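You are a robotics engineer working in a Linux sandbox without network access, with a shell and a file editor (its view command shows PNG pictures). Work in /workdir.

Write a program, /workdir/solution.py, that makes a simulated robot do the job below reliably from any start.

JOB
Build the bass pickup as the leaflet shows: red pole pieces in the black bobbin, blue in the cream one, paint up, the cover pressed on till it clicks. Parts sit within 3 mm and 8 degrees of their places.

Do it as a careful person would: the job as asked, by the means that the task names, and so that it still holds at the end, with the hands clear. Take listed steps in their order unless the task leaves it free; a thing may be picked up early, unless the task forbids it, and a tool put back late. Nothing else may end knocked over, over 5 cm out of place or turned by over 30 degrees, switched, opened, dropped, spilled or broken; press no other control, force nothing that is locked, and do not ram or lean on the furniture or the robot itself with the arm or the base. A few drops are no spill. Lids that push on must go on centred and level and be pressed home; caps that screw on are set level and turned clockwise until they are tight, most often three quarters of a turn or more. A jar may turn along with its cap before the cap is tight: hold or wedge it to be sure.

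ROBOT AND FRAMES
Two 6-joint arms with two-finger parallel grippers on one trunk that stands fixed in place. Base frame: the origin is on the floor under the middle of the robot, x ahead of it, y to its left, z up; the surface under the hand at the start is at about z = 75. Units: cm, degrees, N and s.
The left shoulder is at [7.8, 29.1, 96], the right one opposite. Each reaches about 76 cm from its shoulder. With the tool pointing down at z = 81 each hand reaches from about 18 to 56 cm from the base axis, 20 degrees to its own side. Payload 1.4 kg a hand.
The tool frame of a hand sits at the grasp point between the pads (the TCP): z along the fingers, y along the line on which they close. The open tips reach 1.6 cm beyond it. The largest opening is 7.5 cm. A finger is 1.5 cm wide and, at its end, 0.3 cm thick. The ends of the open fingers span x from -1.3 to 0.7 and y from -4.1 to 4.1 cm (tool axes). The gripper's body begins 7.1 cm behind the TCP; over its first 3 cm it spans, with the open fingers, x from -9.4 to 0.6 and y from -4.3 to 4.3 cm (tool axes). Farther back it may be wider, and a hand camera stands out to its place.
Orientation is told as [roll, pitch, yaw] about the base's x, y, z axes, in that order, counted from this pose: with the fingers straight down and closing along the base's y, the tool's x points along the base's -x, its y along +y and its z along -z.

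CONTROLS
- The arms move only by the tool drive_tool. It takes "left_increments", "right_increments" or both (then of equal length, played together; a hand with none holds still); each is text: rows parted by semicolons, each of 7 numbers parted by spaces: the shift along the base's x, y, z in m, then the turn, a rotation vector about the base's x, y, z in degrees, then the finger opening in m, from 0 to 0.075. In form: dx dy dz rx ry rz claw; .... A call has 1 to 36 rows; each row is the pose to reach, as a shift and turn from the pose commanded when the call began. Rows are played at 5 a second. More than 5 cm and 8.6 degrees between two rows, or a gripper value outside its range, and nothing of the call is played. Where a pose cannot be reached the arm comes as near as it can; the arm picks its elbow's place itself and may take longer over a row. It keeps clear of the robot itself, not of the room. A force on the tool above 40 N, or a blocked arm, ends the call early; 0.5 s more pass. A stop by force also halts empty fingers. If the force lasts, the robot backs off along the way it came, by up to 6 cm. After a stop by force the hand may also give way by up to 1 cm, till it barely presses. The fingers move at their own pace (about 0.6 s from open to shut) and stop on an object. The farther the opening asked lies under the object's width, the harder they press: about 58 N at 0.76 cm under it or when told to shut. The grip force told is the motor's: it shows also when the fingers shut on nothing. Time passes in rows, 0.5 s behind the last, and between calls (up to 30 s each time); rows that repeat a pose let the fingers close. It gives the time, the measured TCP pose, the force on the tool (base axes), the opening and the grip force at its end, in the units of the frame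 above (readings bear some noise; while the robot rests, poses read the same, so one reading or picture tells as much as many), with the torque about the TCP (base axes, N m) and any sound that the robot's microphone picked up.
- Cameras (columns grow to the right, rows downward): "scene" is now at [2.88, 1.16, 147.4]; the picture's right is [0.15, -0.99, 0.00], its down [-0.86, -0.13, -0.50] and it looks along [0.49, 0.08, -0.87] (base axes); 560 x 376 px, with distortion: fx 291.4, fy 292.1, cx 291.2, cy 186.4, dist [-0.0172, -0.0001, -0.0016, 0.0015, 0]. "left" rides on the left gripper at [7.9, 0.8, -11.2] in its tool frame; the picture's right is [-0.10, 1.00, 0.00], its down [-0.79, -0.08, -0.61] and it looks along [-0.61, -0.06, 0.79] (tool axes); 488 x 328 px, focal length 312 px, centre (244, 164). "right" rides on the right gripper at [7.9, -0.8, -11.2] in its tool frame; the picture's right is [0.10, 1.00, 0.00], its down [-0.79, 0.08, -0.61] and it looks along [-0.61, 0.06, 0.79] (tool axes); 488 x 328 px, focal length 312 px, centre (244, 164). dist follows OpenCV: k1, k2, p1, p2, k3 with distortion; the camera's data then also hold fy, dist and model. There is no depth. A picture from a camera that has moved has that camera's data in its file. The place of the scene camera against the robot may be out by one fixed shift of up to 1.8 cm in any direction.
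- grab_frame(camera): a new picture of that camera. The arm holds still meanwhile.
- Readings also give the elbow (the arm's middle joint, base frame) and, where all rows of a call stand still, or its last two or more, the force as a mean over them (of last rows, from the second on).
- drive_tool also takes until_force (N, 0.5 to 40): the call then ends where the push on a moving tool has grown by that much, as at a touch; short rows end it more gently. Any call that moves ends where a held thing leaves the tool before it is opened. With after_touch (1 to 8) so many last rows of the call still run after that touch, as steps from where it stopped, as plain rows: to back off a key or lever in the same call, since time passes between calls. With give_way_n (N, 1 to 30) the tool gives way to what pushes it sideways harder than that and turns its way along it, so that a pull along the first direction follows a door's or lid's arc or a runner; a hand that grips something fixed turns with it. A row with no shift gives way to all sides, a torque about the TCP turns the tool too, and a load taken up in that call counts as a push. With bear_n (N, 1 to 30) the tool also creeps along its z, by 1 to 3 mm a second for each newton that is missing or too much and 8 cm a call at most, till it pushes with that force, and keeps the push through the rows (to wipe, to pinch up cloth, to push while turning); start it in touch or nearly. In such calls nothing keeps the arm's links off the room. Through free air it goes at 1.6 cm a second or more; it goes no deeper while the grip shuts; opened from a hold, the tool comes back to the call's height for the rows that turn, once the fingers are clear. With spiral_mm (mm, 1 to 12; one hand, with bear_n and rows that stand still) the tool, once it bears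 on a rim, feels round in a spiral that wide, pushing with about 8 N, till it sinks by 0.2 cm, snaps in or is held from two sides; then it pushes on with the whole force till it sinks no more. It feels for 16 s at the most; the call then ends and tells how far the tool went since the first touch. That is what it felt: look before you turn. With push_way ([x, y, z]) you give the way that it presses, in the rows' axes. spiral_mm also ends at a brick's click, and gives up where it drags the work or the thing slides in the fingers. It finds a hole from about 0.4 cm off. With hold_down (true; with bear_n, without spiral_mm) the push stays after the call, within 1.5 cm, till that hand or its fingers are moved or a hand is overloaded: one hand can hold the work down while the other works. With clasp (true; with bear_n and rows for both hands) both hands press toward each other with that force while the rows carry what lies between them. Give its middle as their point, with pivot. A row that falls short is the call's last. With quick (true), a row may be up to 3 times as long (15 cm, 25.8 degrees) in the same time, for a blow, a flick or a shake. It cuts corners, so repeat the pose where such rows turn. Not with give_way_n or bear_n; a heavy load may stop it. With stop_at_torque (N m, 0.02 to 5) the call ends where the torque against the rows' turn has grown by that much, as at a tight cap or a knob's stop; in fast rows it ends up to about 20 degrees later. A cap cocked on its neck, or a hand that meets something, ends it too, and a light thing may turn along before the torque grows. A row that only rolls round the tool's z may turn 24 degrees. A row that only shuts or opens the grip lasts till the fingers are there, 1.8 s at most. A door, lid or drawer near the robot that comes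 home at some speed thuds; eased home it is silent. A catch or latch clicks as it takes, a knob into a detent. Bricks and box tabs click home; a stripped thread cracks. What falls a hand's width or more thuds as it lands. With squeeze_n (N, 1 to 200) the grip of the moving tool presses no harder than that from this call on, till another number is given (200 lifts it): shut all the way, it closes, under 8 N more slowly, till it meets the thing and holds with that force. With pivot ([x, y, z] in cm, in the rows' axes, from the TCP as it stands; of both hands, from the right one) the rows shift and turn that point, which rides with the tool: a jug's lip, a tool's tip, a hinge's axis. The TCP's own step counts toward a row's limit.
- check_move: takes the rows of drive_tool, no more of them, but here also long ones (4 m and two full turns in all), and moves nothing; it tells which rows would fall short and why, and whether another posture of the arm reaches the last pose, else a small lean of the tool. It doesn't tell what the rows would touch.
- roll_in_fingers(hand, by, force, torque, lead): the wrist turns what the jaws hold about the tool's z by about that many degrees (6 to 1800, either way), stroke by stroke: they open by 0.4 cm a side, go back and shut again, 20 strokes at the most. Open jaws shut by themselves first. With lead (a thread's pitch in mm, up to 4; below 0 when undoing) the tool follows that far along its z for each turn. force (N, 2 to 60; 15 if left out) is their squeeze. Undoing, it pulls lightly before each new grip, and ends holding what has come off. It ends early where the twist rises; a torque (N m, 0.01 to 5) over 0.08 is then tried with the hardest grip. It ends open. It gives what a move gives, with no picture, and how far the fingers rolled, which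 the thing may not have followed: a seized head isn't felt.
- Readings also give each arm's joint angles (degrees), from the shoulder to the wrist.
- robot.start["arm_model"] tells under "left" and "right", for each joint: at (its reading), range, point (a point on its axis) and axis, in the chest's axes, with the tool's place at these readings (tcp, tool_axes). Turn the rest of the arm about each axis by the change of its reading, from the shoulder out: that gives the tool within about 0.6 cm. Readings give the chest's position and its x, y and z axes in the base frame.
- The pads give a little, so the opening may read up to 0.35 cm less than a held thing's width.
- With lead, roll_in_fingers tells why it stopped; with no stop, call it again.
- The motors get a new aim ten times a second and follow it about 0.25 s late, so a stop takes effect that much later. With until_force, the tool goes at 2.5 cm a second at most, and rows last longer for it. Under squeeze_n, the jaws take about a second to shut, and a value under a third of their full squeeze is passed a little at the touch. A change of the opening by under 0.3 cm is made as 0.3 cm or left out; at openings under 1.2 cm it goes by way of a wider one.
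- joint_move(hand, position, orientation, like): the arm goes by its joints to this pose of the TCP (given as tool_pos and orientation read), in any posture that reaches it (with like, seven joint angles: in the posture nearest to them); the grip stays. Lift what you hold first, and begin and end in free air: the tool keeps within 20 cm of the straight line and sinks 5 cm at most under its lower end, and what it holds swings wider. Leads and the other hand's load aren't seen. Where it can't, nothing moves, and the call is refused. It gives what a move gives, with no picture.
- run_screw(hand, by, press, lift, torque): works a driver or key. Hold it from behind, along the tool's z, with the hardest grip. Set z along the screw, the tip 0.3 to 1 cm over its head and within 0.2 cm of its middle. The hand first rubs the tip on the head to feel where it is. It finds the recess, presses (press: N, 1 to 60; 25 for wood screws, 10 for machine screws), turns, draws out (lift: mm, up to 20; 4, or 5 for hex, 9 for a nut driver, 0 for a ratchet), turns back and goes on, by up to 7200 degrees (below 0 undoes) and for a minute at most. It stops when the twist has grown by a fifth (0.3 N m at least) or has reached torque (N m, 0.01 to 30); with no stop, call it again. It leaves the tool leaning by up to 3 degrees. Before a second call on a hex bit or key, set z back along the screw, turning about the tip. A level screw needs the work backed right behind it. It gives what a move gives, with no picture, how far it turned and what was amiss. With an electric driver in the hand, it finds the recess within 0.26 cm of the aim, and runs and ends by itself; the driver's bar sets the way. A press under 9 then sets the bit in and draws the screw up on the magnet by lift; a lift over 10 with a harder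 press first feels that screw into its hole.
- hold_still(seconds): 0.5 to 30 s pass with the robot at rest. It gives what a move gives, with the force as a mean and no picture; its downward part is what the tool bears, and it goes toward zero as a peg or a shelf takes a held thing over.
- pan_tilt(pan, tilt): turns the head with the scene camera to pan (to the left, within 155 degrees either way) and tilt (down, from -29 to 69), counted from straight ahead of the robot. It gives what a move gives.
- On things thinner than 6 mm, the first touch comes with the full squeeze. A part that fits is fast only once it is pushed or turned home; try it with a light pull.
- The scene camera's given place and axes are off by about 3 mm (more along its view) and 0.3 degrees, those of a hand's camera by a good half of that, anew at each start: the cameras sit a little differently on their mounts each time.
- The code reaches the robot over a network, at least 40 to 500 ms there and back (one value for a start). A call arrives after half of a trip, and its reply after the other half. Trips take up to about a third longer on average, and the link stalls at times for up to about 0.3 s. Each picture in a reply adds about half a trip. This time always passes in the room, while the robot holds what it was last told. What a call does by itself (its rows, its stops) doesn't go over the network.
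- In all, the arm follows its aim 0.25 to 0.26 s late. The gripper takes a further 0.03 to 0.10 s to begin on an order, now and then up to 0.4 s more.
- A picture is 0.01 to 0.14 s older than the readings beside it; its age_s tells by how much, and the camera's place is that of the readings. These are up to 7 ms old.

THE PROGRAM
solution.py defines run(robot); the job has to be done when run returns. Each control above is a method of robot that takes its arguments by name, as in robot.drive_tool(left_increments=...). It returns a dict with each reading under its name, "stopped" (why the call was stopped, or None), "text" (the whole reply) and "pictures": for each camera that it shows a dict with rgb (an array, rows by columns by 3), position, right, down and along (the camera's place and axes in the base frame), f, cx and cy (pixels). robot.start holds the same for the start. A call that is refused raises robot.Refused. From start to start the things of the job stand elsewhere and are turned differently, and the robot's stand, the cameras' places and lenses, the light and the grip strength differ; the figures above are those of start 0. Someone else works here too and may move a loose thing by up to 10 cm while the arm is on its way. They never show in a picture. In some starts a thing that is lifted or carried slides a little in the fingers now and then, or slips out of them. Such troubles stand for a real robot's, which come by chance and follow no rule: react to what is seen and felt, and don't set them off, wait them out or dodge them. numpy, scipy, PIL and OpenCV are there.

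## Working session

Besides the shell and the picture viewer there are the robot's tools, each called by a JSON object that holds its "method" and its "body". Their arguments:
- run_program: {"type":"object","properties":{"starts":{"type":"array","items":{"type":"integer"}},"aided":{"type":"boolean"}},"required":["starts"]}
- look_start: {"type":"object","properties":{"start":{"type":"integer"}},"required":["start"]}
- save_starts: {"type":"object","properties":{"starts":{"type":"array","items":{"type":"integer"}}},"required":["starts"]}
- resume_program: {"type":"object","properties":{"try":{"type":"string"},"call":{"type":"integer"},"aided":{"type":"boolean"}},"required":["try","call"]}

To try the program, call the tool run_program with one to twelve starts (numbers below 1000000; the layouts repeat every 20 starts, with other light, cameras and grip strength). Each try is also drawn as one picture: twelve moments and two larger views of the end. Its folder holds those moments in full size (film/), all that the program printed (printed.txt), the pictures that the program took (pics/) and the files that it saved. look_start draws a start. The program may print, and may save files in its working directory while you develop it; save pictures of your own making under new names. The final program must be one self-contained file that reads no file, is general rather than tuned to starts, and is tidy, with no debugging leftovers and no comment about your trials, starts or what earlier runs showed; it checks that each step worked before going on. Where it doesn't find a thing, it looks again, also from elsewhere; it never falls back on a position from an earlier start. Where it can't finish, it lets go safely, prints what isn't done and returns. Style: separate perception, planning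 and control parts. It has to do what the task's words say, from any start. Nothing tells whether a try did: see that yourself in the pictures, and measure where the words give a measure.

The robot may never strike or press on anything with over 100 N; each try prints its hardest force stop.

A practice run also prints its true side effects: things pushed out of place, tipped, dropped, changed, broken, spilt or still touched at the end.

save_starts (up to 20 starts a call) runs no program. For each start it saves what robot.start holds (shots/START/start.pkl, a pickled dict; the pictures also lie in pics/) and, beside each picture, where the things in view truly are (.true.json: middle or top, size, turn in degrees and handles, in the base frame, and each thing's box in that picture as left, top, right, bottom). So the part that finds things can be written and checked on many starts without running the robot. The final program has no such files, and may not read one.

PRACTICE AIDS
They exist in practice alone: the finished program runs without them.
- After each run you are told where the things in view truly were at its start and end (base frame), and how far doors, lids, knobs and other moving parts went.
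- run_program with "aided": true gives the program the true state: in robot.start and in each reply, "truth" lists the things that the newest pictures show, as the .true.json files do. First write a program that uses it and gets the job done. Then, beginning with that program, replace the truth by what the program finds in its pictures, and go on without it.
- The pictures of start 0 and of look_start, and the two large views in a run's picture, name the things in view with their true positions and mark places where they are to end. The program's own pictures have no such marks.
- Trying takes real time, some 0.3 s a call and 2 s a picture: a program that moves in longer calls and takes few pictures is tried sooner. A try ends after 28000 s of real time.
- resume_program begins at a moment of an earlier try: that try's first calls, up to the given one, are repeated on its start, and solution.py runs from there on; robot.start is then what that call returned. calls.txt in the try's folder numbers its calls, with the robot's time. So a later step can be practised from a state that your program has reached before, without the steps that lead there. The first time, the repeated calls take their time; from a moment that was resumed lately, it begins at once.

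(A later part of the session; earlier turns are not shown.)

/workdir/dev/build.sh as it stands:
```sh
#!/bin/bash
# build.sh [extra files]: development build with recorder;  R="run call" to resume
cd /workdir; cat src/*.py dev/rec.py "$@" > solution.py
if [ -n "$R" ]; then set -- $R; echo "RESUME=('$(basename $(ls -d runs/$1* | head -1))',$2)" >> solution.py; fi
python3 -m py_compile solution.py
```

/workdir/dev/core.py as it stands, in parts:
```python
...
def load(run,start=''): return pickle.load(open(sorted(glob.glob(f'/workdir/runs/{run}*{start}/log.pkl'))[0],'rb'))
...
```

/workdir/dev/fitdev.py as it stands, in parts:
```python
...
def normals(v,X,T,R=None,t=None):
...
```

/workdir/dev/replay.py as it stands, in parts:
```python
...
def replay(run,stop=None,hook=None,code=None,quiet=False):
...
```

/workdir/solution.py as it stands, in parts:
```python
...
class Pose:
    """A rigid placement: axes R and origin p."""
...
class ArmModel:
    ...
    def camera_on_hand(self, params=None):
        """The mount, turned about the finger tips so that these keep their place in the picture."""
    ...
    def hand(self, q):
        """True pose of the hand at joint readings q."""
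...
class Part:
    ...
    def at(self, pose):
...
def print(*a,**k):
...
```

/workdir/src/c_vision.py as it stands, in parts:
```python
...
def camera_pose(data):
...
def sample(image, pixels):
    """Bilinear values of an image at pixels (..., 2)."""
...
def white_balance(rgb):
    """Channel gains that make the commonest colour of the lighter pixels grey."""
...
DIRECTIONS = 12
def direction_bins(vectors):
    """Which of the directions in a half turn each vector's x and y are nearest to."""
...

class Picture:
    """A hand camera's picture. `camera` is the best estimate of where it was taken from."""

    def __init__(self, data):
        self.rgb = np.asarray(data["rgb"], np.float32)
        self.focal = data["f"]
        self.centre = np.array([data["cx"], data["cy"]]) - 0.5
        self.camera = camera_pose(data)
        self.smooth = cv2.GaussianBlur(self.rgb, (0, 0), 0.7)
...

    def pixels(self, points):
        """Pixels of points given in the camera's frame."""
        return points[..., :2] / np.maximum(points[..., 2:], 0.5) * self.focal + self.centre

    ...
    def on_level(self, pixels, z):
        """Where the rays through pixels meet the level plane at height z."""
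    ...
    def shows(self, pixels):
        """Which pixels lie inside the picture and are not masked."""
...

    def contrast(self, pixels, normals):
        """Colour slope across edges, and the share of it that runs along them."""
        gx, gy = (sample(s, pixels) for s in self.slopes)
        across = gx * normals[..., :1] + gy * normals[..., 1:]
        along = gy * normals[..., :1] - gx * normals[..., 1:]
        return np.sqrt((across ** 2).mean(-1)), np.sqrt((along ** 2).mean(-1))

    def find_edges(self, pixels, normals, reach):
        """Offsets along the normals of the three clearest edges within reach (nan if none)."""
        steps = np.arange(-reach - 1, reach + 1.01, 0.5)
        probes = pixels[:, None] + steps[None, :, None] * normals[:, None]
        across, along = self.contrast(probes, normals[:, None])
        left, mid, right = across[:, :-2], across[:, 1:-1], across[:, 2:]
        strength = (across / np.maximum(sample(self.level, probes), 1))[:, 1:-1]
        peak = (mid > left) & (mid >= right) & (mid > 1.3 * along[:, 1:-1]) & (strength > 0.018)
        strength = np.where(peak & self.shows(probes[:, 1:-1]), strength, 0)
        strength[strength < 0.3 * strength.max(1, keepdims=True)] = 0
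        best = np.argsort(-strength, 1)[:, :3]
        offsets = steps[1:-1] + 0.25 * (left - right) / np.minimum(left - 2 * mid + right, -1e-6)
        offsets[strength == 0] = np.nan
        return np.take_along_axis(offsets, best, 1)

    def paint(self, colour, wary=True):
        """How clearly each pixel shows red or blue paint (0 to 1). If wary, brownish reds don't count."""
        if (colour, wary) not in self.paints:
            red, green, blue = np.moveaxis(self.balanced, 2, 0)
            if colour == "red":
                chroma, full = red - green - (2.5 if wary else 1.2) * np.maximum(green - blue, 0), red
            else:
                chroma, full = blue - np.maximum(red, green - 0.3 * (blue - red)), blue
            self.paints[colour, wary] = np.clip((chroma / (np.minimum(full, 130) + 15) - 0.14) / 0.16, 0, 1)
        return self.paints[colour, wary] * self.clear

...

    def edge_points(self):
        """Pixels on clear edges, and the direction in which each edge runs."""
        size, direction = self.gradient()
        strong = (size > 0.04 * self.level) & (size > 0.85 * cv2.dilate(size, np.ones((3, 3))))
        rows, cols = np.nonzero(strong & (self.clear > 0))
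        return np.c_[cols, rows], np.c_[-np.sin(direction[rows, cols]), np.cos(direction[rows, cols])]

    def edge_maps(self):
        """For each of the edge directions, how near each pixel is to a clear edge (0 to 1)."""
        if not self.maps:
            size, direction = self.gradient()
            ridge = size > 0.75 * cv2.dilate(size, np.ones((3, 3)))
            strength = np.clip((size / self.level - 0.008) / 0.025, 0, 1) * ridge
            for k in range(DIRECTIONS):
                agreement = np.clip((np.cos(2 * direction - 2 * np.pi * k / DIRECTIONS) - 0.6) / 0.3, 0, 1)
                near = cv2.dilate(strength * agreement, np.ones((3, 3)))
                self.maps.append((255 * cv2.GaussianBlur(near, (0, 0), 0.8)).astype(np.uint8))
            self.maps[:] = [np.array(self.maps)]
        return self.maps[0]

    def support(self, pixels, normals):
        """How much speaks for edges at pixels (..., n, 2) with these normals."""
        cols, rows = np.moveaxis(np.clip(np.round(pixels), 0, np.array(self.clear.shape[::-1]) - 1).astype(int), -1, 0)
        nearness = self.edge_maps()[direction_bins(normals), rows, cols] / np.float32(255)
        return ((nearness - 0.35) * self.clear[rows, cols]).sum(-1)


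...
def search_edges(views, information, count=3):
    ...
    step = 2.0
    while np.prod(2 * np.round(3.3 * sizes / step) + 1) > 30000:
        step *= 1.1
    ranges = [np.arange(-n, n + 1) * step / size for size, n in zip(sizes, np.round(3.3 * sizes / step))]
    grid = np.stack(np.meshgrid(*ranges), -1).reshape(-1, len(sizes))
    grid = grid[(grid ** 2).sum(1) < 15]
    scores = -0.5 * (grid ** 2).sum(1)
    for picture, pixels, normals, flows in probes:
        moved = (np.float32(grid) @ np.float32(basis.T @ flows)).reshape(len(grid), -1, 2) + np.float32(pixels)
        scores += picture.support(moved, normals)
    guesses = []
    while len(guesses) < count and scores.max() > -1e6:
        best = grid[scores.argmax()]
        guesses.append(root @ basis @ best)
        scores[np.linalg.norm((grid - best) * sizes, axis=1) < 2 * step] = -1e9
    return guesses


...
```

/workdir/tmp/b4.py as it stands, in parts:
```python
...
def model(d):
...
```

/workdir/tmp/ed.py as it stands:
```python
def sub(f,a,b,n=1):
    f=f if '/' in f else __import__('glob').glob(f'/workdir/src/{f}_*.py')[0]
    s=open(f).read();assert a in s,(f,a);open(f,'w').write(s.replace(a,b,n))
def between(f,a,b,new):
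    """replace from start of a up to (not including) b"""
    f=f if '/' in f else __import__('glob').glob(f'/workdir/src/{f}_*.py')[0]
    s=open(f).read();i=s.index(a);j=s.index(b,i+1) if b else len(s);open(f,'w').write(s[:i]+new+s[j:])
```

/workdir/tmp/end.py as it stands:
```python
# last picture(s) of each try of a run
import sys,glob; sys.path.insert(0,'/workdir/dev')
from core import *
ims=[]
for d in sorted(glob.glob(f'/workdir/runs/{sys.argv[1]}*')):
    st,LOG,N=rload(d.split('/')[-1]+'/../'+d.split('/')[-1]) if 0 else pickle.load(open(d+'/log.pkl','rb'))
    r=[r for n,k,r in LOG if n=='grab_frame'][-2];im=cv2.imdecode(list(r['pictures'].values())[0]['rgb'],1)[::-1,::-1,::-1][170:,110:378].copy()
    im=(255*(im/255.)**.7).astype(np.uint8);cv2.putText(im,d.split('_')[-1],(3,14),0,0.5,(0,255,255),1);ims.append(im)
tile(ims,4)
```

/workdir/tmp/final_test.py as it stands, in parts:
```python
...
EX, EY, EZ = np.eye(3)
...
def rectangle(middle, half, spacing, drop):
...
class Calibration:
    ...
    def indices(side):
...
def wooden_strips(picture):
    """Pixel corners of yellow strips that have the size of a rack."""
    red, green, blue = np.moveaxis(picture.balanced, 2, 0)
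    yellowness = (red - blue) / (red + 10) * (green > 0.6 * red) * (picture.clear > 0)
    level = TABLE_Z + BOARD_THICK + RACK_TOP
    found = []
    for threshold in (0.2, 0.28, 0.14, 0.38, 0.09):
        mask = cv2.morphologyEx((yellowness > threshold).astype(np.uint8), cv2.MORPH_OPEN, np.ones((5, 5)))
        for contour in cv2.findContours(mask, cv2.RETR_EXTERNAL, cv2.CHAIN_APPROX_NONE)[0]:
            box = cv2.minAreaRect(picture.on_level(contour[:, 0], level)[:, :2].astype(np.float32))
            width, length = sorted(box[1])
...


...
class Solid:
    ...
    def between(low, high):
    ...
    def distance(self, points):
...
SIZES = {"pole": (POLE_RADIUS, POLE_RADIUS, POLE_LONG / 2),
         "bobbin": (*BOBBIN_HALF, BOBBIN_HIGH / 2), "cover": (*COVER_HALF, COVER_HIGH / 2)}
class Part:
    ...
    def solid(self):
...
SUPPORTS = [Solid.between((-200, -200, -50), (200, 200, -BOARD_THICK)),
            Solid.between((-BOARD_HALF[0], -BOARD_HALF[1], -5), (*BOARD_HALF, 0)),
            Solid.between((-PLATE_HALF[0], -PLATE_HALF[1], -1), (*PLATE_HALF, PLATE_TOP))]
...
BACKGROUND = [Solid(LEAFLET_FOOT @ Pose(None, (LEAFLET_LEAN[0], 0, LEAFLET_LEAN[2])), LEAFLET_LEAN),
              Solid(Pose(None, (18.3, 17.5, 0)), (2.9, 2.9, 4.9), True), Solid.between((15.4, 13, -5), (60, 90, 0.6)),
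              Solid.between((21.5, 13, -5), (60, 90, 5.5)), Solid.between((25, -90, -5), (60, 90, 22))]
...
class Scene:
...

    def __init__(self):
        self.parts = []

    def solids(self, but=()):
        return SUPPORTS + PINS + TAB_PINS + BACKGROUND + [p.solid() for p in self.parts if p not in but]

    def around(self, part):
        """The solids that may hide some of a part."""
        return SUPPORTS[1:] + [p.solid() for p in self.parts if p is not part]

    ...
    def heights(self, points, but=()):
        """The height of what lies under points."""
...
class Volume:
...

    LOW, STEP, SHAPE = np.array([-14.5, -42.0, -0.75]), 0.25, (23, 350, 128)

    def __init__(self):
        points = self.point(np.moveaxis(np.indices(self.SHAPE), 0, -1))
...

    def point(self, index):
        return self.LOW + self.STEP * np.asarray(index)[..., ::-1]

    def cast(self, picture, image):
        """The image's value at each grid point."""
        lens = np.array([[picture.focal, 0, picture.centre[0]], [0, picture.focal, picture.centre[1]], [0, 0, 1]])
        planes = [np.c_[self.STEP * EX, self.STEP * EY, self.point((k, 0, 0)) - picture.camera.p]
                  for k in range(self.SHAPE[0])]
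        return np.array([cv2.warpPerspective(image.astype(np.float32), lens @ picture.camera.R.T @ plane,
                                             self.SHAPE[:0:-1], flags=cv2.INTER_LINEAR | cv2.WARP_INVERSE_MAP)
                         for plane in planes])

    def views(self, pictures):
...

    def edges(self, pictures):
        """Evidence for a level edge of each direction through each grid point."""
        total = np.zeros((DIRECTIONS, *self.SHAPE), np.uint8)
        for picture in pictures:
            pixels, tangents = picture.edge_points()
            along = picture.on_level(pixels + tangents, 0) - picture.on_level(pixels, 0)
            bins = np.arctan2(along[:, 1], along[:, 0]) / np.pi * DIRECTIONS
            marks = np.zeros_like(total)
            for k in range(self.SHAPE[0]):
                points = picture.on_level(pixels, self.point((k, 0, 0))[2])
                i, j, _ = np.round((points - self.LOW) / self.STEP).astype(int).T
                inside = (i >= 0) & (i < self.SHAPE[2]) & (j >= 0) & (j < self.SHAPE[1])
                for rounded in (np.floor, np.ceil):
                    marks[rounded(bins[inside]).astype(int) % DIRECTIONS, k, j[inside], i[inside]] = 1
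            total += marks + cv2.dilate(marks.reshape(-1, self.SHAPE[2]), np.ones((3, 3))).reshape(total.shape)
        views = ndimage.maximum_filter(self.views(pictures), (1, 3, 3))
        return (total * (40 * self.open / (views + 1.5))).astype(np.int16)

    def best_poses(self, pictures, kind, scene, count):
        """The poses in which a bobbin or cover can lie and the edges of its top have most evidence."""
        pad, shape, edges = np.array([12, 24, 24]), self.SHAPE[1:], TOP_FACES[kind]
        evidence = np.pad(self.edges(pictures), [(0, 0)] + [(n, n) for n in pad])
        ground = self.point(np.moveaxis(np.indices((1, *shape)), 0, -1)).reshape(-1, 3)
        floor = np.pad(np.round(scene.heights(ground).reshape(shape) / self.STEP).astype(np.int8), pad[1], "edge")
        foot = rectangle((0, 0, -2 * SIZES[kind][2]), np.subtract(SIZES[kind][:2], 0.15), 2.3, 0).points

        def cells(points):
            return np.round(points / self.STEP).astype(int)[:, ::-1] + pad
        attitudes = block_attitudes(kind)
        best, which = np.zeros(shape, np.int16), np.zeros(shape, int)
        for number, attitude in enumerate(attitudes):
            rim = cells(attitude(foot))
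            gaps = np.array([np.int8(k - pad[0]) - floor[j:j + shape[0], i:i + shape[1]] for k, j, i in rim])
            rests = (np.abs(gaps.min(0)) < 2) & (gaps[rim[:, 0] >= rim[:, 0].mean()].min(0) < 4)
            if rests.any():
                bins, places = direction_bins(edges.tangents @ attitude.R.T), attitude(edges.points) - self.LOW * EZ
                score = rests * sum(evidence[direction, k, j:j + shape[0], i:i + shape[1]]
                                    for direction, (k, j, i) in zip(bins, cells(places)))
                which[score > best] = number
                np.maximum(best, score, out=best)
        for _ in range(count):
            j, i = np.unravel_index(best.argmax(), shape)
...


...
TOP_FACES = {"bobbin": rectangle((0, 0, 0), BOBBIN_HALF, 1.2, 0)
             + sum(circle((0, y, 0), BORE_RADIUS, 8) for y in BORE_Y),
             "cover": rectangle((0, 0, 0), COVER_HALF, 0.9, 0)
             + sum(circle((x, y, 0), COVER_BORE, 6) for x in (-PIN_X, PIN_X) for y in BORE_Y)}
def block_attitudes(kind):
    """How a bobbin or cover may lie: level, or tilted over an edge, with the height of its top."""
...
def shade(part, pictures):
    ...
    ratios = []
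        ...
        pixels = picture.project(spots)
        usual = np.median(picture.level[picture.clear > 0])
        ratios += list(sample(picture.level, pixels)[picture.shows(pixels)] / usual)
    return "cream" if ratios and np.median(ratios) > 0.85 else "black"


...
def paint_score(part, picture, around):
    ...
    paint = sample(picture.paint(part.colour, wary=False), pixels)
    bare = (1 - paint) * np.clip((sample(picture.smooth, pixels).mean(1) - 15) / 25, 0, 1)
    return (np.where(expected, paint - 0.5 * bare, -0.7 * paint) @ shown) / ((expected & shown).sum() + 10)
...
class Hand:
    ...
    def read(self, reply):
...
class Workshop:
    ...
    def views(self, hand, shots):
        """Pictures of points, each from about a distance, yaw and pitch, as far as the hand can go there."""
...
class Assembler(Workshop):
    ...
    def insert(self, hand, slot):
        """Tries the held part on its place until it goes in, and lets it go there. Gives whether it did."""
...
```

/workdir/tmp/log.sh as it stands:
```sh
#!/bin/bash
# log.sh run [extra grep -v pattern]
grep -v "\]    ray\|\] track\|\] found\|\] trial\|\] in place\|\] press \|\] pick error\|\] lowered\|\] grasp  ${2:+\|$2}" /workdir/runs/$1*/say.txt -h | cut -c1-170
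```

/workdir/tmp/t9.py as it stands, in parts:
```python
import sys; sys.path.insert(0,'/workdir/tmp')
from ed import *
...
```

```bash
cd /workdir && grep -n "\.smooth\|\.slopes\|\.level\b\|\.balanced\|\.rgb\|\.maps\|\.paints\|edge_maps\|\.gradient\|\.contrast\|edge_points" src/*.py | cut -c1-150 && cat > tmp/t9b.py <<'EOF'
import sys; sys.path.insert(0,'/workdir/tmp')
from ed import *
between('c','class Picture:','    def pixels(self','''class Image:
    """A picture's colours and what is filtered from them. A survey holds dozens of pictures, so
    only byte arrays are kept for long."""

    def __init__(self, rgb):
        self.rgb = np.array(rgb, np.uint8)
        self.paints = {}

    @functools.lru_cache(2)
    def smooth(self):
        return cv2.GaussianBlur(np.float32(self.rgb), (0, 0), 0.7)

    @functools.lru_cache(2)
    def slopes(self):
        return [cv2.Sobel(self.smooth(), cv2.CV_32F, *d, scale=1 / 8) for d in ((1, 0), (0, 1))]

    @functools.lru_cache(8)
    def level(self):
        """The local brightness, by which contrasts are judged."""
        return cv2.GaussianBlur(cv2.transform(np.float32(self.rgb), np.full((1, 3), 1 / 3)), (0, 0), 2.0) + 25

    def channels(self):
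        """Red, green and blue without the camera's colour cast."""
        return np.moveaxis(self.smooth() * white_balance(self.smooth()), 2, 0)

    def paint(self, colour, wary):
        """How clearly each pixel shows red or blue paint (0 to 1). If wary, brownish reds don't count."""
        if (colour, wary) not in self.paints:
            red, green, blue = self.channels()
            if colour == "red":
                chroma, full = red - green - (2.5 if wary else 1.2) * np.maximum(green - blue, 0), red
            else:
                chroma, full = blue - np.maximum(red, green - 0.3 * (blue - red)), blue
            paint = np.clip((chroma / (np.minimum(full, 130) + 15) - 0.14) / 0.16, 0, 1)
            self.paints[colour, wary] = np.uint8(255 * paint + 0.5)
        return self.paints[colour, wary] / np.float32(255)

    def gradient(self):
        """Size and direction of the steepest change of colour at each pixel."""
        gx, gy = self.slopes()
        xx, xy, yy = (gx * gx).mean(2), (gx * gy).mean(2), (gy * gy).mean(2)
        return np.sqrt(xx + yy), np.arctan2(2 * xy, xx - yy) / 2

    def contrast(self, pixels, normals):
        """Colour slope across edges, and the share of it that runs along them."""
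        gx, gy = (sample(s, pixels) for s in self.slopes())
        across = gx * normals[..., :1] + gy * normals[..., 1:]
        along = gy * normals[..., :1] - gx * normals[..., 1:]
        return np.sqrt((across ** 2).mean(-1)), np.sqrt((along ** 2).mean(-1))

    @functools.cached_property
    def edge_maps(self):
        """For each of the edge directions, how near each pixel is to a clear edge (0 to 255)."""
        size, direction = self.gradient()
        ridge = size > 0.75 * cv2.dilate(size, np.ones((3, 3)))
        strength = np.clip((size / self.level() - 0.008) / 0.025, 0, 1) * ridge
        maps = np.empty((DIRECTIONS, *size.shape), np.uint8)
        for k in range(DIRECTIONS):
            agreement = np.clip((np.cos(2 * direction - 2 * np.pi * k / DIRECTIONS) - 0.6) / 0.3, 0, 1)
            maps[k] = 255 * cv2.GaussianBlur(cv2.dilate(strength * agreement, np.ones((3, 3))), (0, 0), 0.8)
        return maps


class Picture:
    """A hand camera's picture. `camera` is the best estimate of where it was taken from, and
    `clear` marks the pixels that are not masked out."""

    def __init__(self, data):
        self.image = Image(data["rgb"])
        self.focal = data["f"]
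        self.centre = np.array([data["cx"], data["cy"]]) - 0.5
        self.camera = camera_pose(data)
        self.clear = np.zeros(self.image.rgb.shape[:2], np.uint8)
        self.clear[3:-3, 3:-3] = 1

''')
s=open('/workdir/src/c_vision.py').read()
i=s.index('class Picture:')
head,tail=s[:i],s[i:]
def cut(t,a,b,new=''):
    i=t.index(a);j=t.index(b,i+1);return t[:i]+new+t[j:]
tail=cut(tail,'    def contrast(','    def find_edges(')
tail=cut(tail,'    def paint(','    def edge_points(','''    def paint(self, colour, wary=True):
        return self.image.paint(colour, wary) * self.clear

''')
tail=cut(tail,'    def edge_maps(','    def support(')
tail=tail.replace('self.contrast(','self.image.contrast(').replace('sample(self.level,','sample(self.image.level(),')
tail=tail.replace('self.gradient()','self.image.gradient()').replace('0.04 * self.level','0.04 * self.image.level()').replace('self.edge_maps()[','self.image.edge_maps[')
open('/workdir/src/c_vision.py','w').write(head+tail)
sub('c','''        moved = (np.float32(grid) @ np.float32(basis.T @ flows)).reshape(len(grid), -1, 2) + np.float32(pixels)
        scores += picture.support(moved, normals)
''','''        for batch in np.array_split(np.arange(len(grid)), 1 + len(grid) // 500):
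            moved = (np.float32(grid[batch]) @ np.float32(basis.T @ flows)).reshape(len(batch), -1, 2)
            scores[batch] += picture.support(moved + np.float32(pixels), normals)
''')
sub('d','np.moveaxis(picture.balanced, 2, 0)','picture.image.channels()')
sub('f','''        usual = np.median(picture.level[picture.clear > 0])
        ratios += list(sample(picture.level, pixels)[picture.shows(pixels)] / usual)
''','''        level = picture.image.level()
        ratios += list(sample(level, pixels)[picture.shows(pixels)] / np.median(level[picture.clear > 0]))
''')
sub('f','sample(picture.smooth, pixels)','sample(picture.image.smooth(), pixels)')
between('f','''    def __init__(self):
        points = self.point''','    def point(self','''    def __init__(self):
        self.ground = self.point(np.moveaxis(np.indices((1, *self.SHAPE[1:])), 0, -1))[0]
        self.open = np.empty(self.SHAPE, bool)
        for k in range(self.SHAPE[0]):
            points = self.ground + k * self.STEP * EZ
            self.open[k] = np.all([solid.distance(points) > -0.7 for solid in BACKGROUND], 0)
            self.open[k] &= SUPPORTS[1].distance(points) > -0.4

''')
between('f','    def edges(self, pictures):','        for _ in range(count):','''    def edges(self, pictures):
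        """Evidence for a level edge of each direction through each grid point, with a margin around the grid."""
        layers, rows, cols = self.SHAPE
        padded = np.zeros((DIRECTIONS, layers, rows + 2 * self.MARGIN, cols + 2 * self.MARGIN), np.uint8)
        total = padded[..., self.MARGIN:-self.MARGIN, self.MARGIN:-self.MARGIN]
        for picture in pictures:
            pixels, tangents = picture.edge_points()
            along = picture.on_level(pixels + tangents, 0) - picture.on_level(pixels, 0)
            bins = np.arctan2(along[:, 1], along[:, 0]) / np.pi * DIRECTIONS
            for k in range(layers):
                points = picture.on_level(pixels, self.point((k, 0, 0))[2])
                i, j, _ = np.round((points - self.LOW) / self.STEP).astype(int).T
                inside = (i >= 0) & (i < cols) & (j >= 0) & (j < rows)
                marks = np.zeros((DIRECTIONS, rows, cols), np.uint8)
                for rounded in (np.floor, np.ceil):
                    marks[rounded(bins[inside]).astype(int) % DIRECTIONS, j[inside], i[inside]] = 1
                total[:, k] += marks + cv2.dilate(marks.reshape(-1, cols), np.ones((3, 3))).reshape(marks.shape)
        weight = self.open * (40 / (ndimage.maximum_filter(self.views(pictures), (1, 3, 3)) + 1.5))
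        for direction in total:
            direction[:] = np.minimum(direction * weight, 255)
        return padded

    def best_poses(self, pictures, kind, scene, count):
        """The poses in which a bobbin or cover can lie and the edges of its top have most evidence."""
        shape, edges, evidence = self.SHAPE[1:], TOP_FACES[kind], self.edges(pictures)
        floor = np.round(scene.heights(self.ground.reshape(-1, 3)).reshape(shape) / self.STEP).astype(np.int8)
        floor = np.pad(floor, self.MARGIN, "edge")
        foot = rectangle((0, 0, -2 * SIZES[kind][2]), np.subtract(SIZES[kind][:2], 0.15), 2.3, 0).points

        def cells(points):
            return np.round(points / self.STEP).astype(int)[:, ::-1] + [0, self.MARGIN, self.MARGIN]
        attitudes = block_attitudes(kind)
        best, which = np.zeros(shape, np.int16), np.zeros(shape, int)
        for number, attitude in enumerate(attitudes):
            rim = cells(attitude(foot))
            gaps = np.array([np.int8(k) - floor[j:j + shape[0], i:i + shape[1]] for k, j, i in rim])
            rests = (np.abs(gaps.min(0)) < 2) & (gaps[rim[:, 0] >= rim[:, 0].mean()].min(0) < 4)
            if rests.any():
                bins, places = direction_bins(edges.tangents @ attitude.R.T), attitude(edges.points) - self.LOW * EZ
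                score = np.zeros(shape, np.int16)
                for direction, (k, j, i) in zip(bins, cells(places)):
                    if 0 <= k < self.SHAPE[0]:
                        score += evidence[direction, k, j:j + shape[0], i:i + shape[1]]
                score *= rests
                which[score > best] = number
                np.maximum(best, score, out=best)
''')
sub('f','''0.25, (23, 350, 128)
''','''0.25, (23, 350, 128)
    MARGIN = 24
''')
sub('f','''        planes = [np.c_[self.STEP * EX, self.STEP * EY, self.point((k, 0, 0)) - picture.camera.p]
                  for k in range(self.SHAPE[0])]
        return np.array([cv2.warpPerspective(image.astype(np.float32), lens @ picture.camera.R.T @ plane,
                                             self.SHAPE[:0:-1], flags=cv2.INTER_LINEAR | cv2.WARP_INVERSE_MAP)
                         for plane in planes])
''','''        image, values = np.float32(image), np.empty(self.SHAPE, np.float32)
        for k in range(self.SHAPE[0]):
            plane = np.c_[self.STEP * EX, self.STEP * EY, self.point((k, 0, 0)) - picture.camera.p]
            values[k] = cv2.warpPerspective(image, lens @ picture.camera.R.T @ plane, self.SHAPE[:0:-1],
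                                            flags=cv2.INTER_LINEAR | cv2.WARP_INVERSE_MAP)
        return values
''')
EOF
python3 tmp/t9b.py && python3 dev/final.py tmp/final_test.py && dev/build.sh && python3 tmp/mem.py 033_start120 60 solution.py
```

```text
src/c_vision.py:38:        self.rgb = np.asarray(data["rgb"], np.float32)
src/c_vision.py:42:        self.smooth = cv2.GaussianBlur(self.rgb, (0, 0), 0.7)
src/c_vision.py:43:        self.slopes = [cv2.Sobel(self.smooth, cv2.CV_32F, *d, scale=1 / 8) for d in ((1, 0), (0, 1))]
src/c_vision.py:44:        self.level = cv2.GaussianBlur(self.rgb.mean(2), (0, 0), 2.0) + 25
src/c_vision.py:45:        self.clear = np.zeros(self.rgb.shape[:2], np.uint8)
src/c_vision.py:47:        self.balanced = self.smooth * white_balance(self.smooth)
src/c_vision.py:48:        self.maps, self.paints = [], {}
src/c_vision.py:113:        gx, gy = (sample(s, pixels) for s in self.slopes)
src/c_vision.py:122:        across, along = self.contrast(probes, normals[:, None])
src/c_vision.py:124:        strength = (across / np.maximum(sample(self.level, probes), 1))[:, 1:-1]
src/c_vision.py:135:        if (colour, wary) not in self.paints:
src/c_vision.py:136:            red, green, blue = np.moveaxis(self.balanced, 2, 0)
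src/c_vision.py:141:            self.paints[colour, wary] = np.clip((chroma / (np.minimum(full, 130) + 15) - 0.14) / 0.16, 0, 1)
src/c_vision.py:142:        return self.paints[colour, wary] * self.clear
src/c_vision.py:146:        gx, gy = self.slopes
src/c_vision.py:150:    def edge_points(self):
src/c_vision.py:152:        size, direction = self.gradient()
src/c_vision.py:153:        strong = (size > 0.04 * self.level) & (size > 0.85 * cv2.dilate(size, np.ones((3, 3))))
src/c_vision.py:157:    def edge_maps(self):
src/c_vision.py:159:        if not self.maps:
src/c_vision.py:160:            size, direction = self.gradient()
src/c_vision.py:162:            strength = np.clip((size / self.level - 0.008) / 0.025, 0, 1) * ridge
src/c_vision.py:166:                self.maps.append((255 * cv2.GaussianBlur(near, (0, 0), 0.8)).astype(np.uint8))
src/c_vision.py:167:            self.maps[:] = [np.array(self.maps)]
src/c_vision.py:168:        return self.maps[0]
src/c_vision.py:173:        nearness = self.edge_maps()[direction_bins(normals), rows, cols] / np.float32(255)
src/d_calibration.py:160:    red, green, blue = np.moveaxis(picture.balanced, 2, 0)
src/f_finding.py:39:            pixels, tangents = picture.edge_points()
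src/f_finding.py:147:        usual = np.median(picture.level[picture.clear > 0])
src/f_finding.py:148:        ratios += list(sample(picture.level, pixels)[picture.shows(pixels)] / usual)
src/f_finding.py:285:    bare = (1 - paint) * np.clip((sample(picture.smooth, pixels).mean(1) - 15) / 25, 0, 1)
unused ['run']
attrs never read set()
leftovers ['extra'] 2448 lines
imports 93
module 131
Volume __init__ rss 139 -> 139 hwm 139 -> 139 cpu 0.4
Workshop find_board rss 139 -> 142 hwm 139 -> 142 cpu 0.1
Workshop survey rss 139 -> 166 hwm 139 -> 166 cpu 2.1
Workshop find_board rss 166 -> 168 hwm 166 -> 168 cpu 0.1
Workshop survey rss 166 -> 188 hwm 166 -> 188 cpu 2.1
Volume edges rss 188 -> 212 hwm 188 -> 220 cpu 0.5
Workshop identify rss 188 -> 196 hwm 188 -> 220 cpu 1.7
Volume edges rss 196 -> 222 hwm 220 -> 222 cpu 0.5
Workshop identify rss 196 -> 222 hwm 220 -> 222 cpu 2.0
Volume edges rss 222 -> 222 hwm 222 -> 222 cpu 0.5
Workshop identify rss 222 -> 222 hwm 222 -> 222 cpu 1.8
Workshop identify rss 222 -> 222 hwm 222 -> 222 cpu 0.4
Workshop identify rss 222 -> 222 hwm 222 -> 222 cpu 0.3
Workshop identify rss 222 -> 222 hwm 222 -> 222 cpu 0.3
Workshop identify rss 222 -> 222 hwm 222 -> 222 cpu 0.3
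Workshop identify rss 222 -> 222 hwm 222 -> 222 cpu 0.4
Workshop identify rss 222 -> 222 hwm 222 -> 222 cpu 0.3
Workshop identify rss 222 -> 222 hwm 222 -> 222 cpu 0.3
Workshop identify rss 222 -> 222 hwm 222 -> 222 cpu 0.3
end 222 223
```

```bash
cd /workdir && tmp/log.sh 033_start155 "\] LOOK\|\] inspected" | sed -n '1,200p' | cut -c1-140 | head -120
```

```text
[42] PLAN black bobbin [12.42 24.09  0.6 ] left 20.0 yaw 20 pitch -30 roll 0 4.6
[61] PECK [ 1.75 -0.28 16.81] sunk -1.05 lag 4.7 [-0.3 -0.2  0.1] aim [0. 0.]
[63] PECK [ 0.13 -0.85 11.14] sunk 4.79 lag 0.6 [-0.  -0.3  0.2] aim [-0.12  0.03]
[70] PLAN cream bobbin [-1.69 23.93  0.6 ] left 16.59 yaw -25 pitch -30 roll 0 4.6
[86] PECK [-0.1  -0.51 10.81] sunk 5.0 lag 0.45 [-0.2  0.3 -0.2] aim [0. 0.]
[89] PLAN red pole [-1.08 29.17  0.05] left 8.95 yaw -4 pitch -28 roll 0 2.3
[107] PECK [ 1.76 -1.25 11.03] sunk 0.9 lag 4.71 [-0.5 -0.6 -0. ] aim [0. 0.]
[109] PECK [ 2.92 -3.23 11.55] sunk 0.36 lag 4.56 [-0.8 -1.   0. ] aim [-0.15  0.09]
[111] PECK [-0.76  2.11 10.27] sunk 1.67 lag 4.4 [-0.5 -0.5 -0.1] aim [-0.15  0.09]
[118] PECK [ 3.97 -2.72  7.6 ] sunk 4.31 lag 1.47 [-0.7 -0.9  0.1] aim [-0.15  0.09]
[120] PECK [ 3.63 -2.6   7.77] sunk 4.16 lag 1.63 [-0.5 -0.9  0.1] aim [-0.12  0.03]
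[132] TROUBLE Trying again: a part has left its place. ['fetch', 'fit', 'audit']
[183] PLAN red pole [ 1.44 -3.08  2.05] right 82.99 yaw 135 pitch -4 roll 0 2.3
[197] set down [-7.8  -1.82  0.67] 84 pitch 56.25
[203] down -0.01 83 0.29
[211] PLAN red pole [ 5.69 22.31  1.05] left 13.36 yaw -11 pitch -35 roll 0 2.3
[230] grasp SLID [ 1.3 -0.1  1.7 -0.1  8.4  0.3] 33 38 0.61 26 37 [ 1.3 -0.1  1.7 -0.1  8.4  0.3] 0.82
[230] PECK [-0.81  2.41  3.01] sunk 8.56 lag 0.37 [ 7.6  2.9 -0.1] aim [0. 0.]
[233] PLAN red pole [ 7.78 15.74  1.05] left 12.22 yaw -17 pitch -28 roll 0 2.3
[251] PECK [-0.59 -0.2   3.8 ] sunk 8.16 lag -0.81 [ 0.1  0.5 -0.1] aim [0. 0.]
[253] grasp SLID [ 1.7  0.8  4.5 -0.5 -2.2  1. ] 30 44 0.27 10 20 [ 1.7  0.8  4.5 -0.5 -2.2  1. ] 0.82
[256] PLAN red pole [ 6.96 11.78  1.05] left 11.65 yaw -22 pitch -28 roll 0 2.3
[274] PECK [-0.05  0.29  5.23] sunk 6.73 lag 0.52 [ 0.2 -0.4  0.1] aim [0. 0.]
[279] PLAN red pole [-7.48 -2.64  0.47] right 72.81 yaw 141 pitch 38 roll 0 2.3
[283] TROUBLE Trying again: the red pole isn't where it was. ['fetch', 'pick']
[290] PLAN red pole [-6.99 -8.83  0.47] right 80.72 yaw -29 pitch -43 roll 0 2.3
[301] grasp SLID [-2.8  0.1 -2.   0.   4.4  0.1] 19 21 0.32 7 21 [-2.8  0.1 -2.   0.   4.4  0.1] 0.82
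[302] set down [-6.98  2.48  2.11] 2 pitch 42.59
[308] down 0.34 1 0.74
[323] PLAN red pole [-7.05  2.49  1.05] left 15.1 yaw -39 pitch -28 roll 0 2.3
[339] PECK [ 2.7   0.11 10.44] sunk 1.5 lag 3.85 [-0.  -0.8 -0.2] aim [0. 0.]
[341] grasp SLID [-2.6 -0.1  3.6  0.  11.4 -0. ] 25 28 0.65 21 33 [-2.6 -0.1  3.6  0.  11.4 -0. ] 0.82
[341] PECK [-0.69 -0.74 10.46] sunk 1.04 lag 5.39 [ 0.6 11.2 -0.3] aim [-0.21 -0.09]
[342] set down [7.  2.5 2.1] 0 pitch -39.21
[347] down 0.12 0 0.47
[363] PLAN red pole [6.84 2.32 1.05] left 15.63 yaw -30 pitch -35 roll 0 2.3
[379] PECK [ 1.7  -3.41 12.35] sunk -0.49 lag 6.35 [-1.8  0.7 -0.3] aim [0. 0.]
[381] PECK [-1.07  1.56  4.95] sunk 7.03 lag 0.31 [-0.3 -0.1 -0.1] aim [-0.08 -0.01]
[384] PLAN blue pole [-11.79 -11.7    0.05] right 10.03 yaw 27 pitch -20 roll 0 2.3
[401] PECK [1.   0.24 6.2 ] sunk 5.79 lag 0.88 [ 0.1 -0.2  0. ] aim [0. 0.]
[412] PLAN blue pole [ -6.61 -27.22  -0.53] right 67.78 yaw -91 pitch 38 roll 0 2.3
[423] grasp SLID [-0.1  0.   0.9  0.1  5.3 -0.4] 25 26 0.45 21 29 [-0.1  0.   0.9  0.1  5.3 -0.4] 0.82
[424] set down [  1.14 -17.64   2.15] 11 pitch -57.17
[429] down -0.07 11 0.24
[443] PLAN blue pole [  0.94 -17.39   1.05] right 9.2 yaw 13 pitch -20 roll 0 2.3
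[459] grasp SLID [ 1.8  0.  -3.  -0.   3.   0.1] 26 29 0.8 30 39 [ 1.8  0.  -3.  -0.   3.   0.1] 0.82
[459] PECK [-2.7  -2.78  6.81] sunk 4.99 lag -0.6 [-1.8  1.9  0.3] aim [0. 0.]
[474] PLAN blue pole [-11.73 -17.87  -0.53] right 81.18 yaw 1 pitch -43 roll 0 2.3
[487] grasp SLID [ 3.7  0.1  2.7 -0.2  1.6 -0.7] 24 27 0.21 9 20 [ 3.7  0.1  2.7 -0.2  1.6 -0.7] 0.82
[489] grasp SLID [-2.5  0.  -1.  -0.2 12.8 -0.8] 23 23 0.64 14 32 [-2.5  0.  -1.  -0.2 12.8 -0.8] 0.82
[490] set down [-7.02 -5.01  2.11] 1 pitch 32.82
[495] down 0.01 1 0.18
[509] PLAN blue pole [-6.84 -5.67  1.05] right 11.86 yaw 31 pitch -20 roll 0 2.3
[525] grasp SLID [ 2.9  0.1 -3.5 -0.1  4.4  0.1] 30 32 0.68 30 38 [ 2.9  0.1 -3.5 -0.1  4.4  0.1] 0.82
[525] PECK [-2.39 -4.83  6.89] sunk 4.8 lag -0.36 [-3.9  2.3 -0.2] aim [0. 0.]
[530] grasp SLID [-1.3 -0.1  3.3  0.  -6.8 -0. ] 27 29 0.47 23 30 [-1.3 -0.1  3.3  0.  -6.8 -0. ] 0.82
[537] PECK [-0.07 -0.58  6.85] sunk 5.14 lag 1.82 [ 0.2 -0.   0.3] aim [-0.08 -0.01]
[542] PLAN blue pole [11.61 -2.45 -0.53] right 85.4 yaw -4 pitch -34 roll 0 2.3
[553] TROUBLE Trying again: the blue pole isn't in the fingers as it should be. ['fetch', 'pick', 'look', 'measure_grasp']
[576] PLAN blue pole [-7.22 -5.83  0.45] left 83.92 yaw -104 pitch -43 roll 0 2.3
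[586] grasp SLID [-2.4 -0.  -0.9  0.2 12.1  0.7] 21 23 0.49 17 26 [-2.4 -0.  -0.9  0.2 12.1  0.7] 0.82
[587] set down [-6.99 -2.51  2.11] 1 pitch 34.68
[592] down 0.19 1 0.57
[607] PLAN blue pole [-7.18 -2.75  1.05] right 12.37 yaw 34 pitch -20 roll 0 2.3
[623] PECK [-0.87 -1.31  4.48] sunk 7.5 lag 0.12 [-0.2  0.2 -0. ] aim [0. 0.]
[625] grasp SLID [ -1.9   0.3   2.8  -0.1 -15.5   0.1] 23 24 0.8 20 36 [ -1.9   0.3   2.8  -0.1 -15.5   0.1] 0.82
[634] PLAN black cover [  1.85 -27.86   0.8 ] right 8.48 yaw 31 pitch -24 roll 7 7.2
[652] PECK [0.1  0.75 4.64] sunk 7.05 lag -1.19 [ 0.3  0.1 -0.2] aim [0. 0.]
```

```bash
cd /workdir && cp -r src bak/src_c9b && sed -i 's|^for d in sorted(glob.glob(f./workdir/runs/{sys.argv\[1\]}\*.)):|for d in sorted(x[:-8] for x in glob.glob(f"/workdir/runs/{sys.argv[1]}*/log.pkl")):|' tmp/end.py && python3 tmp/end.py 033 && cp tmp/a.png tmp/b.png && cat tmp/pics.py && python3 tmp/pics.py 033_start155 4 3 110 90 0.7 103 105 107 109 111 118 120 132
```

```text
import sys; sys.path.insert(0,'/workdir/dev')
from core import *
# pics.py run cols zoom w h gamma idx...   (call numbers; a-b ranges), crop around the tips
run=sys.argv[1];cols=int(sys.argv[2]);z=float(sys.argv[3]);w,h=int(sys.argv[4]),int(sys.argv[5]);gam=float(sys.argv[6])
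st,LOG,N=rload(run);ims=[]
for a in sys.argv[7:]:
    r=[int(x) for x in a.split('-')]
    for i in range(r[0],min(r[-1],len(LOG))+1):
        if LOG[i-1][0]!='grab_frame': continue
        im=cv2.imdecode(list(LOG[i-1][2]['pictures'].values())[0]['rgb'],1)[::-1,::-1,::-1].copy()
        if w<488: im=cv2.getRectSubPix(im,(w,h),(243.5,min(215,327.5-h/2)))
        im=cv2.resize((255*(im/255.)**gam).astype(np.uint8),None,fx=z,fy=z,interpolation=cv2.INTER_CUBIC if z>1 else cv2.INTER_AREA)
        cv2.putText(im,str(i),(3,14),0,0.5,(0,255,255),1);ims.append(im)
tile(ims,cols);print(len(ims))
8
```

View /workdir/tmp/b.png

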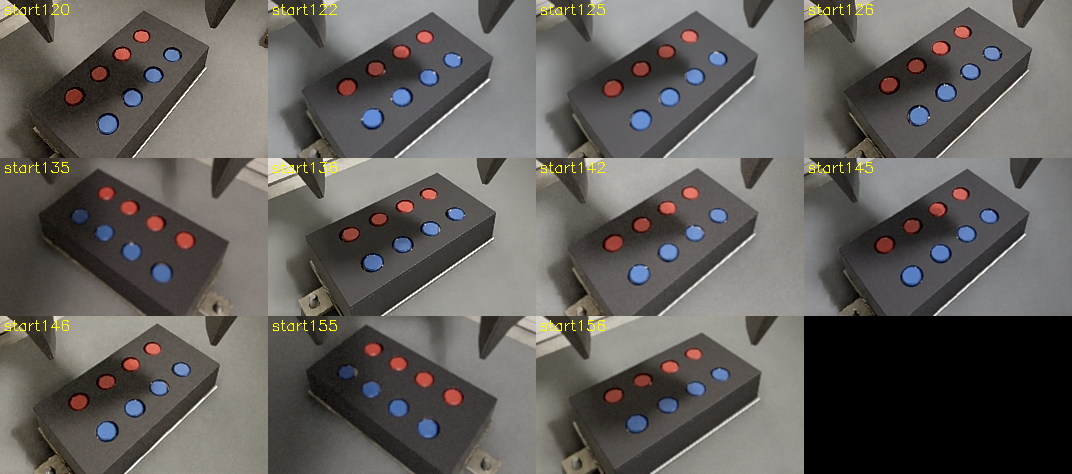

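View /workdir/tmp/a.png

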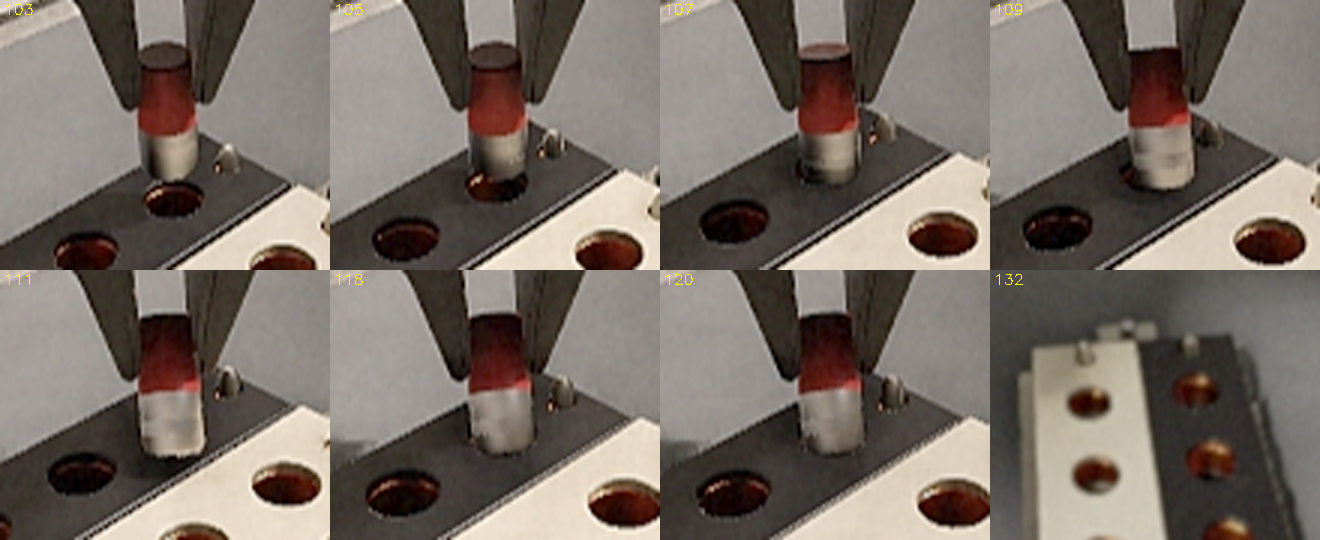

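```bash
cd /workdir && cat dev/core.py | head -40 && cat > tmp/pv.py <<'EOF'
import sys; sys.path.insert(0,'/workdir/dev')
import replay,numpy as np,cv2
from core import draw,tile
run=sys.argv[1];calls=[int(a) for a in sys.argv[2:]];ims=[]
def hook(G):
    W=G['Workshop'];old=W.measure_grasp;Pose=G['Pose']
    def mg(hand,picture):
        n=len(G['LOG'])
        if n in calls:
            frame=picture.camera@hand.model.camera_on_hand().inv
            print(n,'grasp p',np.round(hand.grasp.p,2),'axis',np.round(hand.grasp.R[:,2],2))
            top,ax=hand.grasp.p,hand.grasp.R[:,2]
            c=top+ax*((np.array([0.1,0,1.35])-top)@ax)
            for a in (-30,-20,-10,0,10,20,30):
                R=G['about'](G['EY'],a);g=Pose(R,c-R@c)@hand.grasp
                f=G['follow'](hand.load.at(frame@g),picture,(0.1,0.03,0.1,0.3,2,0.4),(),frame,True)
                print('   ',a,G['tw'](f.x),f.matched,f.shown,round(f.paint,2),round(f.score,1))
        old(hand,picture)
    W.measure_grasp=staticmethod(mg)
replay.replay(run,max(calls)+1,hook,code='solution.py',quiet=True)
EOF
python3 tmp/pv.py 033_start155 105 107 109 111 118 | grep -v "^\["
```

```text
import glob,pickle,sys,time
import numpy as np,cv2
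_src=''.join(open(f).read() for f in sorted(glob.glob('/workdir/src/*.py')))
open('/workdir/tmp/_all.py','w').write(_src)
exec(compile(_src,'/workdir/tmp/_all.py','exec'))
np.set_printoptions(suppress=True,linewidth=170,precision=3)
def load(run,start=''): return pickle.load(open(sorted(glob.glob(f'/workdir/runs/{run}*{start}/log.pkl'))[0],'rb'))
def draw(pic,sets,z=3,gam=1.):
    im=(255*(np.clip(pic.rgb[:,:,::-1],0,255)/255)**gam).astype(np.uint8)
    im=cv2.resize(im,None,fx=z,fy=z,interpolation=cv2.INTER_CUBIC)
    for pts,col in sets:
        for u in pts: cv2.circle(im,tuple(np.round(np.clip((u+.5)*z-.5,-1e4,1e4)).astype(int)),1 if z>1.5 else 0,col,-1)
    return im[::-1,::-1].copy()
def tile(ims,cols,out='/workdir/tmp/a.png'):
    h=max(i.shape[0] for i in ims);w=max(i.shape[1] for i in ims)
    ims=[cv2.copyMakeBorder(i,0,h-i.shape[0],0,w-i.shape[1],0) for i in ims]
    while len(ims)%cols: ims.append(np.zeros_like(ims[0]))
    cv2.imwrite(out,np.vstack([np.hstack(ims[k:k+cols]) for k in range(0,len(ims),cols)]))
def _unpack(r):
    if isinstance(r,tuple): return r
    r=dict(r);r['pictures']={c:dict(p,rgb=cv2.imdecode(p['rgb'],1)) for c,p in r['pictures'].items()};return r
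def rload(run,start=''):
    st,LOG,NOTES=pickle.load(open(sorted(glob.glob(f'/workdir/runs/{run}*{start}/log.pkl'))[0],'rb'));return _unpack(st),LOG,NOTES
class End(Exception): pass
class Replay:
    class Refused(Exception): pass
    def __init__(s,run,start='',stop=None): s.start,s.LOG,s.NOTES=rload(run,start);s.i=0;s.stop=stop or len(s.LOG)
    def __getattr__(s,n):
        def g(**k):
            if s.i>=s.stop: raise End()
            m,kk,r=s.LOG[s.i];s.i+=1
            if m!=n: raise End(f'diverged at {s.i}: {n} vs {m}')
            if isinstance(r,tuple): raise s.Refused(r[1])
            return _unpack(r)
        return g
def looks(run):
    D=pickle.load(open(f'/workdir/tmp/looks_{run}.pkl','rb'))
    def get(n):
        rgb,clear,f,c,R,p,sc=D[n]
        P=Picture(dict(rgb=rgb,f=f,cx=c[0]+.5,cy=c[1]+.5,right=R[:,0],down=R[:,1],along=R[:,2],position=p));P.clear=clear;P.parts=[]
105 grasp p [-0.11  0.    1.17] axis [-0.47  0.   -0.88]
    -30 [ 1.8  0.   0.9 -0.   1.4 -0. ] 26 32 0.66 32.2
    -20 [ 0.9  0.1  0.1 -0.   1.4  0. ] 29 33 0.55 33.4
    -10 [ 0.4  0.1 -0.1 -0.   0.5  0. ] 29 35 0.61 34.9
    0 [ 0.1  0.  -0.1 -0.  -0.1  0. ] 31 36 0.6 36.5
    10 [-0.1  0.1 -0.4 -0.  -0.9  0. ] 31 37 0.61 36.2
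    20 [-0.1  0.  -0.   0.  -0.5 -0. ] 23 39 0.66 29.0
    30 [ 0.4  0.   0.2 -0.  -0.3  0. ] 21 40 0.67 27.1
107 grasp p [-0.11  0.    1.17] axis [-0.47 -0.   -0.88]
    -30 [ 1.6 -0.1  0.7  0.   1.4  0. ] 17 32 0.65 23.5
    -20 [ 0.8 -0.   0.1  0.   1.1 -0. ] 28 33 0.61 34.4
    -10 [ 0.1  0.   0.3 -0.  -0.2  0. ] 30 35 0.6 35.7
    0 [-0.3  0.   0.3 -0.  -0.1  0. ] 27 35 0.6 32.5
    10 [-0.3 -0.1 -0.3  0.  -0.  -0. ] 28 36 0.63 34.1
    20 [-0.1 -0.1 -0.7  0.  -1.5 -0. ] 28 37 0.68 34.7
    30 [ 0.3 -0.1  0.3  0.  -0.1 -0. ] 23 39 0.73 31.1
109 grasp p [-0.04  0.01  1.01] axis [-0.47 -0.   -0.88]
    -30 [ 0.5  0.1  0.7 -0.  -1.  -0. ] 16 30 0.64 24.0
    -20 [ 1.3 -0.2  0.6  0.   0.6 -0. ] 15 34 0.62 20.4
    -10 [ 1.  -0.2  0.6  0.   0.3 -0. ] 20 36 0.55 22.8
    0 [ 0.7 -0.2  0.6  0.   0.3 -0. ] 17 36 0.54 20.0
    10 [-0.9  0.  -0.5  0.   0.2 -0. ] 20 33 0.62 26.5
    20 [-0.6 -0.2 -0.3  0.   1.  -0. ] 25 37 0.73 33.5
    30 [-0.2 -0.2 -0.2  0.   0.2 -0. ] 30 37 0.76 39.6
111 grasp p [-0.13  0.01  1.  ] axis [-0.47 -0.   -0.88]
    -30 [ 0.5  0.1  0.6 -0.  -1.  -0. ] 16 26 0.6 24.5
    -20 [ 1.2 -0.1  0.8  0.   0.3 -0. ] 15 33 0.59 20.2
    -10 [-0.8  0.1 -0.4 -0.  -0.4  0. ] 13 27 0.49 17.9
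    0 [ 0.9 -0.   0.7  0.   0.4 -0. ] 16 36 0.54 18.8
    10 [ 0.7 -0.1  0.5  0.   0.5 -0. ] 15 37 0.58 18.9
    20 [-0.3 -0.2 -0.1  0.   1.1 -0. ] 16 37 0.67 22.8
    30 [-0.  -0.2  0.   0.   0.7 -0. ] 36 38 0.75 45.2
118 grasp p [0.18 0.01 0.76] axis [-0.47  0.   -0.88]
    -30 [-1.2  0.  -0.6 -0.  -1.1 -0. ] 12 25 0.6 20.3
    -20 [-1.8  0.  -1.  -0.  -1.   0. ] 13 25 0.57 18.9
    -10 [ 0.1 -0.2 -0.2  0.   0.3 -0. ] 15 34 0.48 17.4
    0 [ 0.  -0.2 -0.2  0.   0.1 -0. ] 16 36 0.47 17.3
    10 [-0.4 -0.1 -0.3  0.   0.  -0. ] 14 36 0.52 16.9
    20 [-0.8 -0.1 -0.5  0.   0.2 -0. ] 14 36 0.58 18.3
    30 [-1.5 -0.1 -0.5  0.   0.5 -0. ] 29 36 0.7 36.1
```

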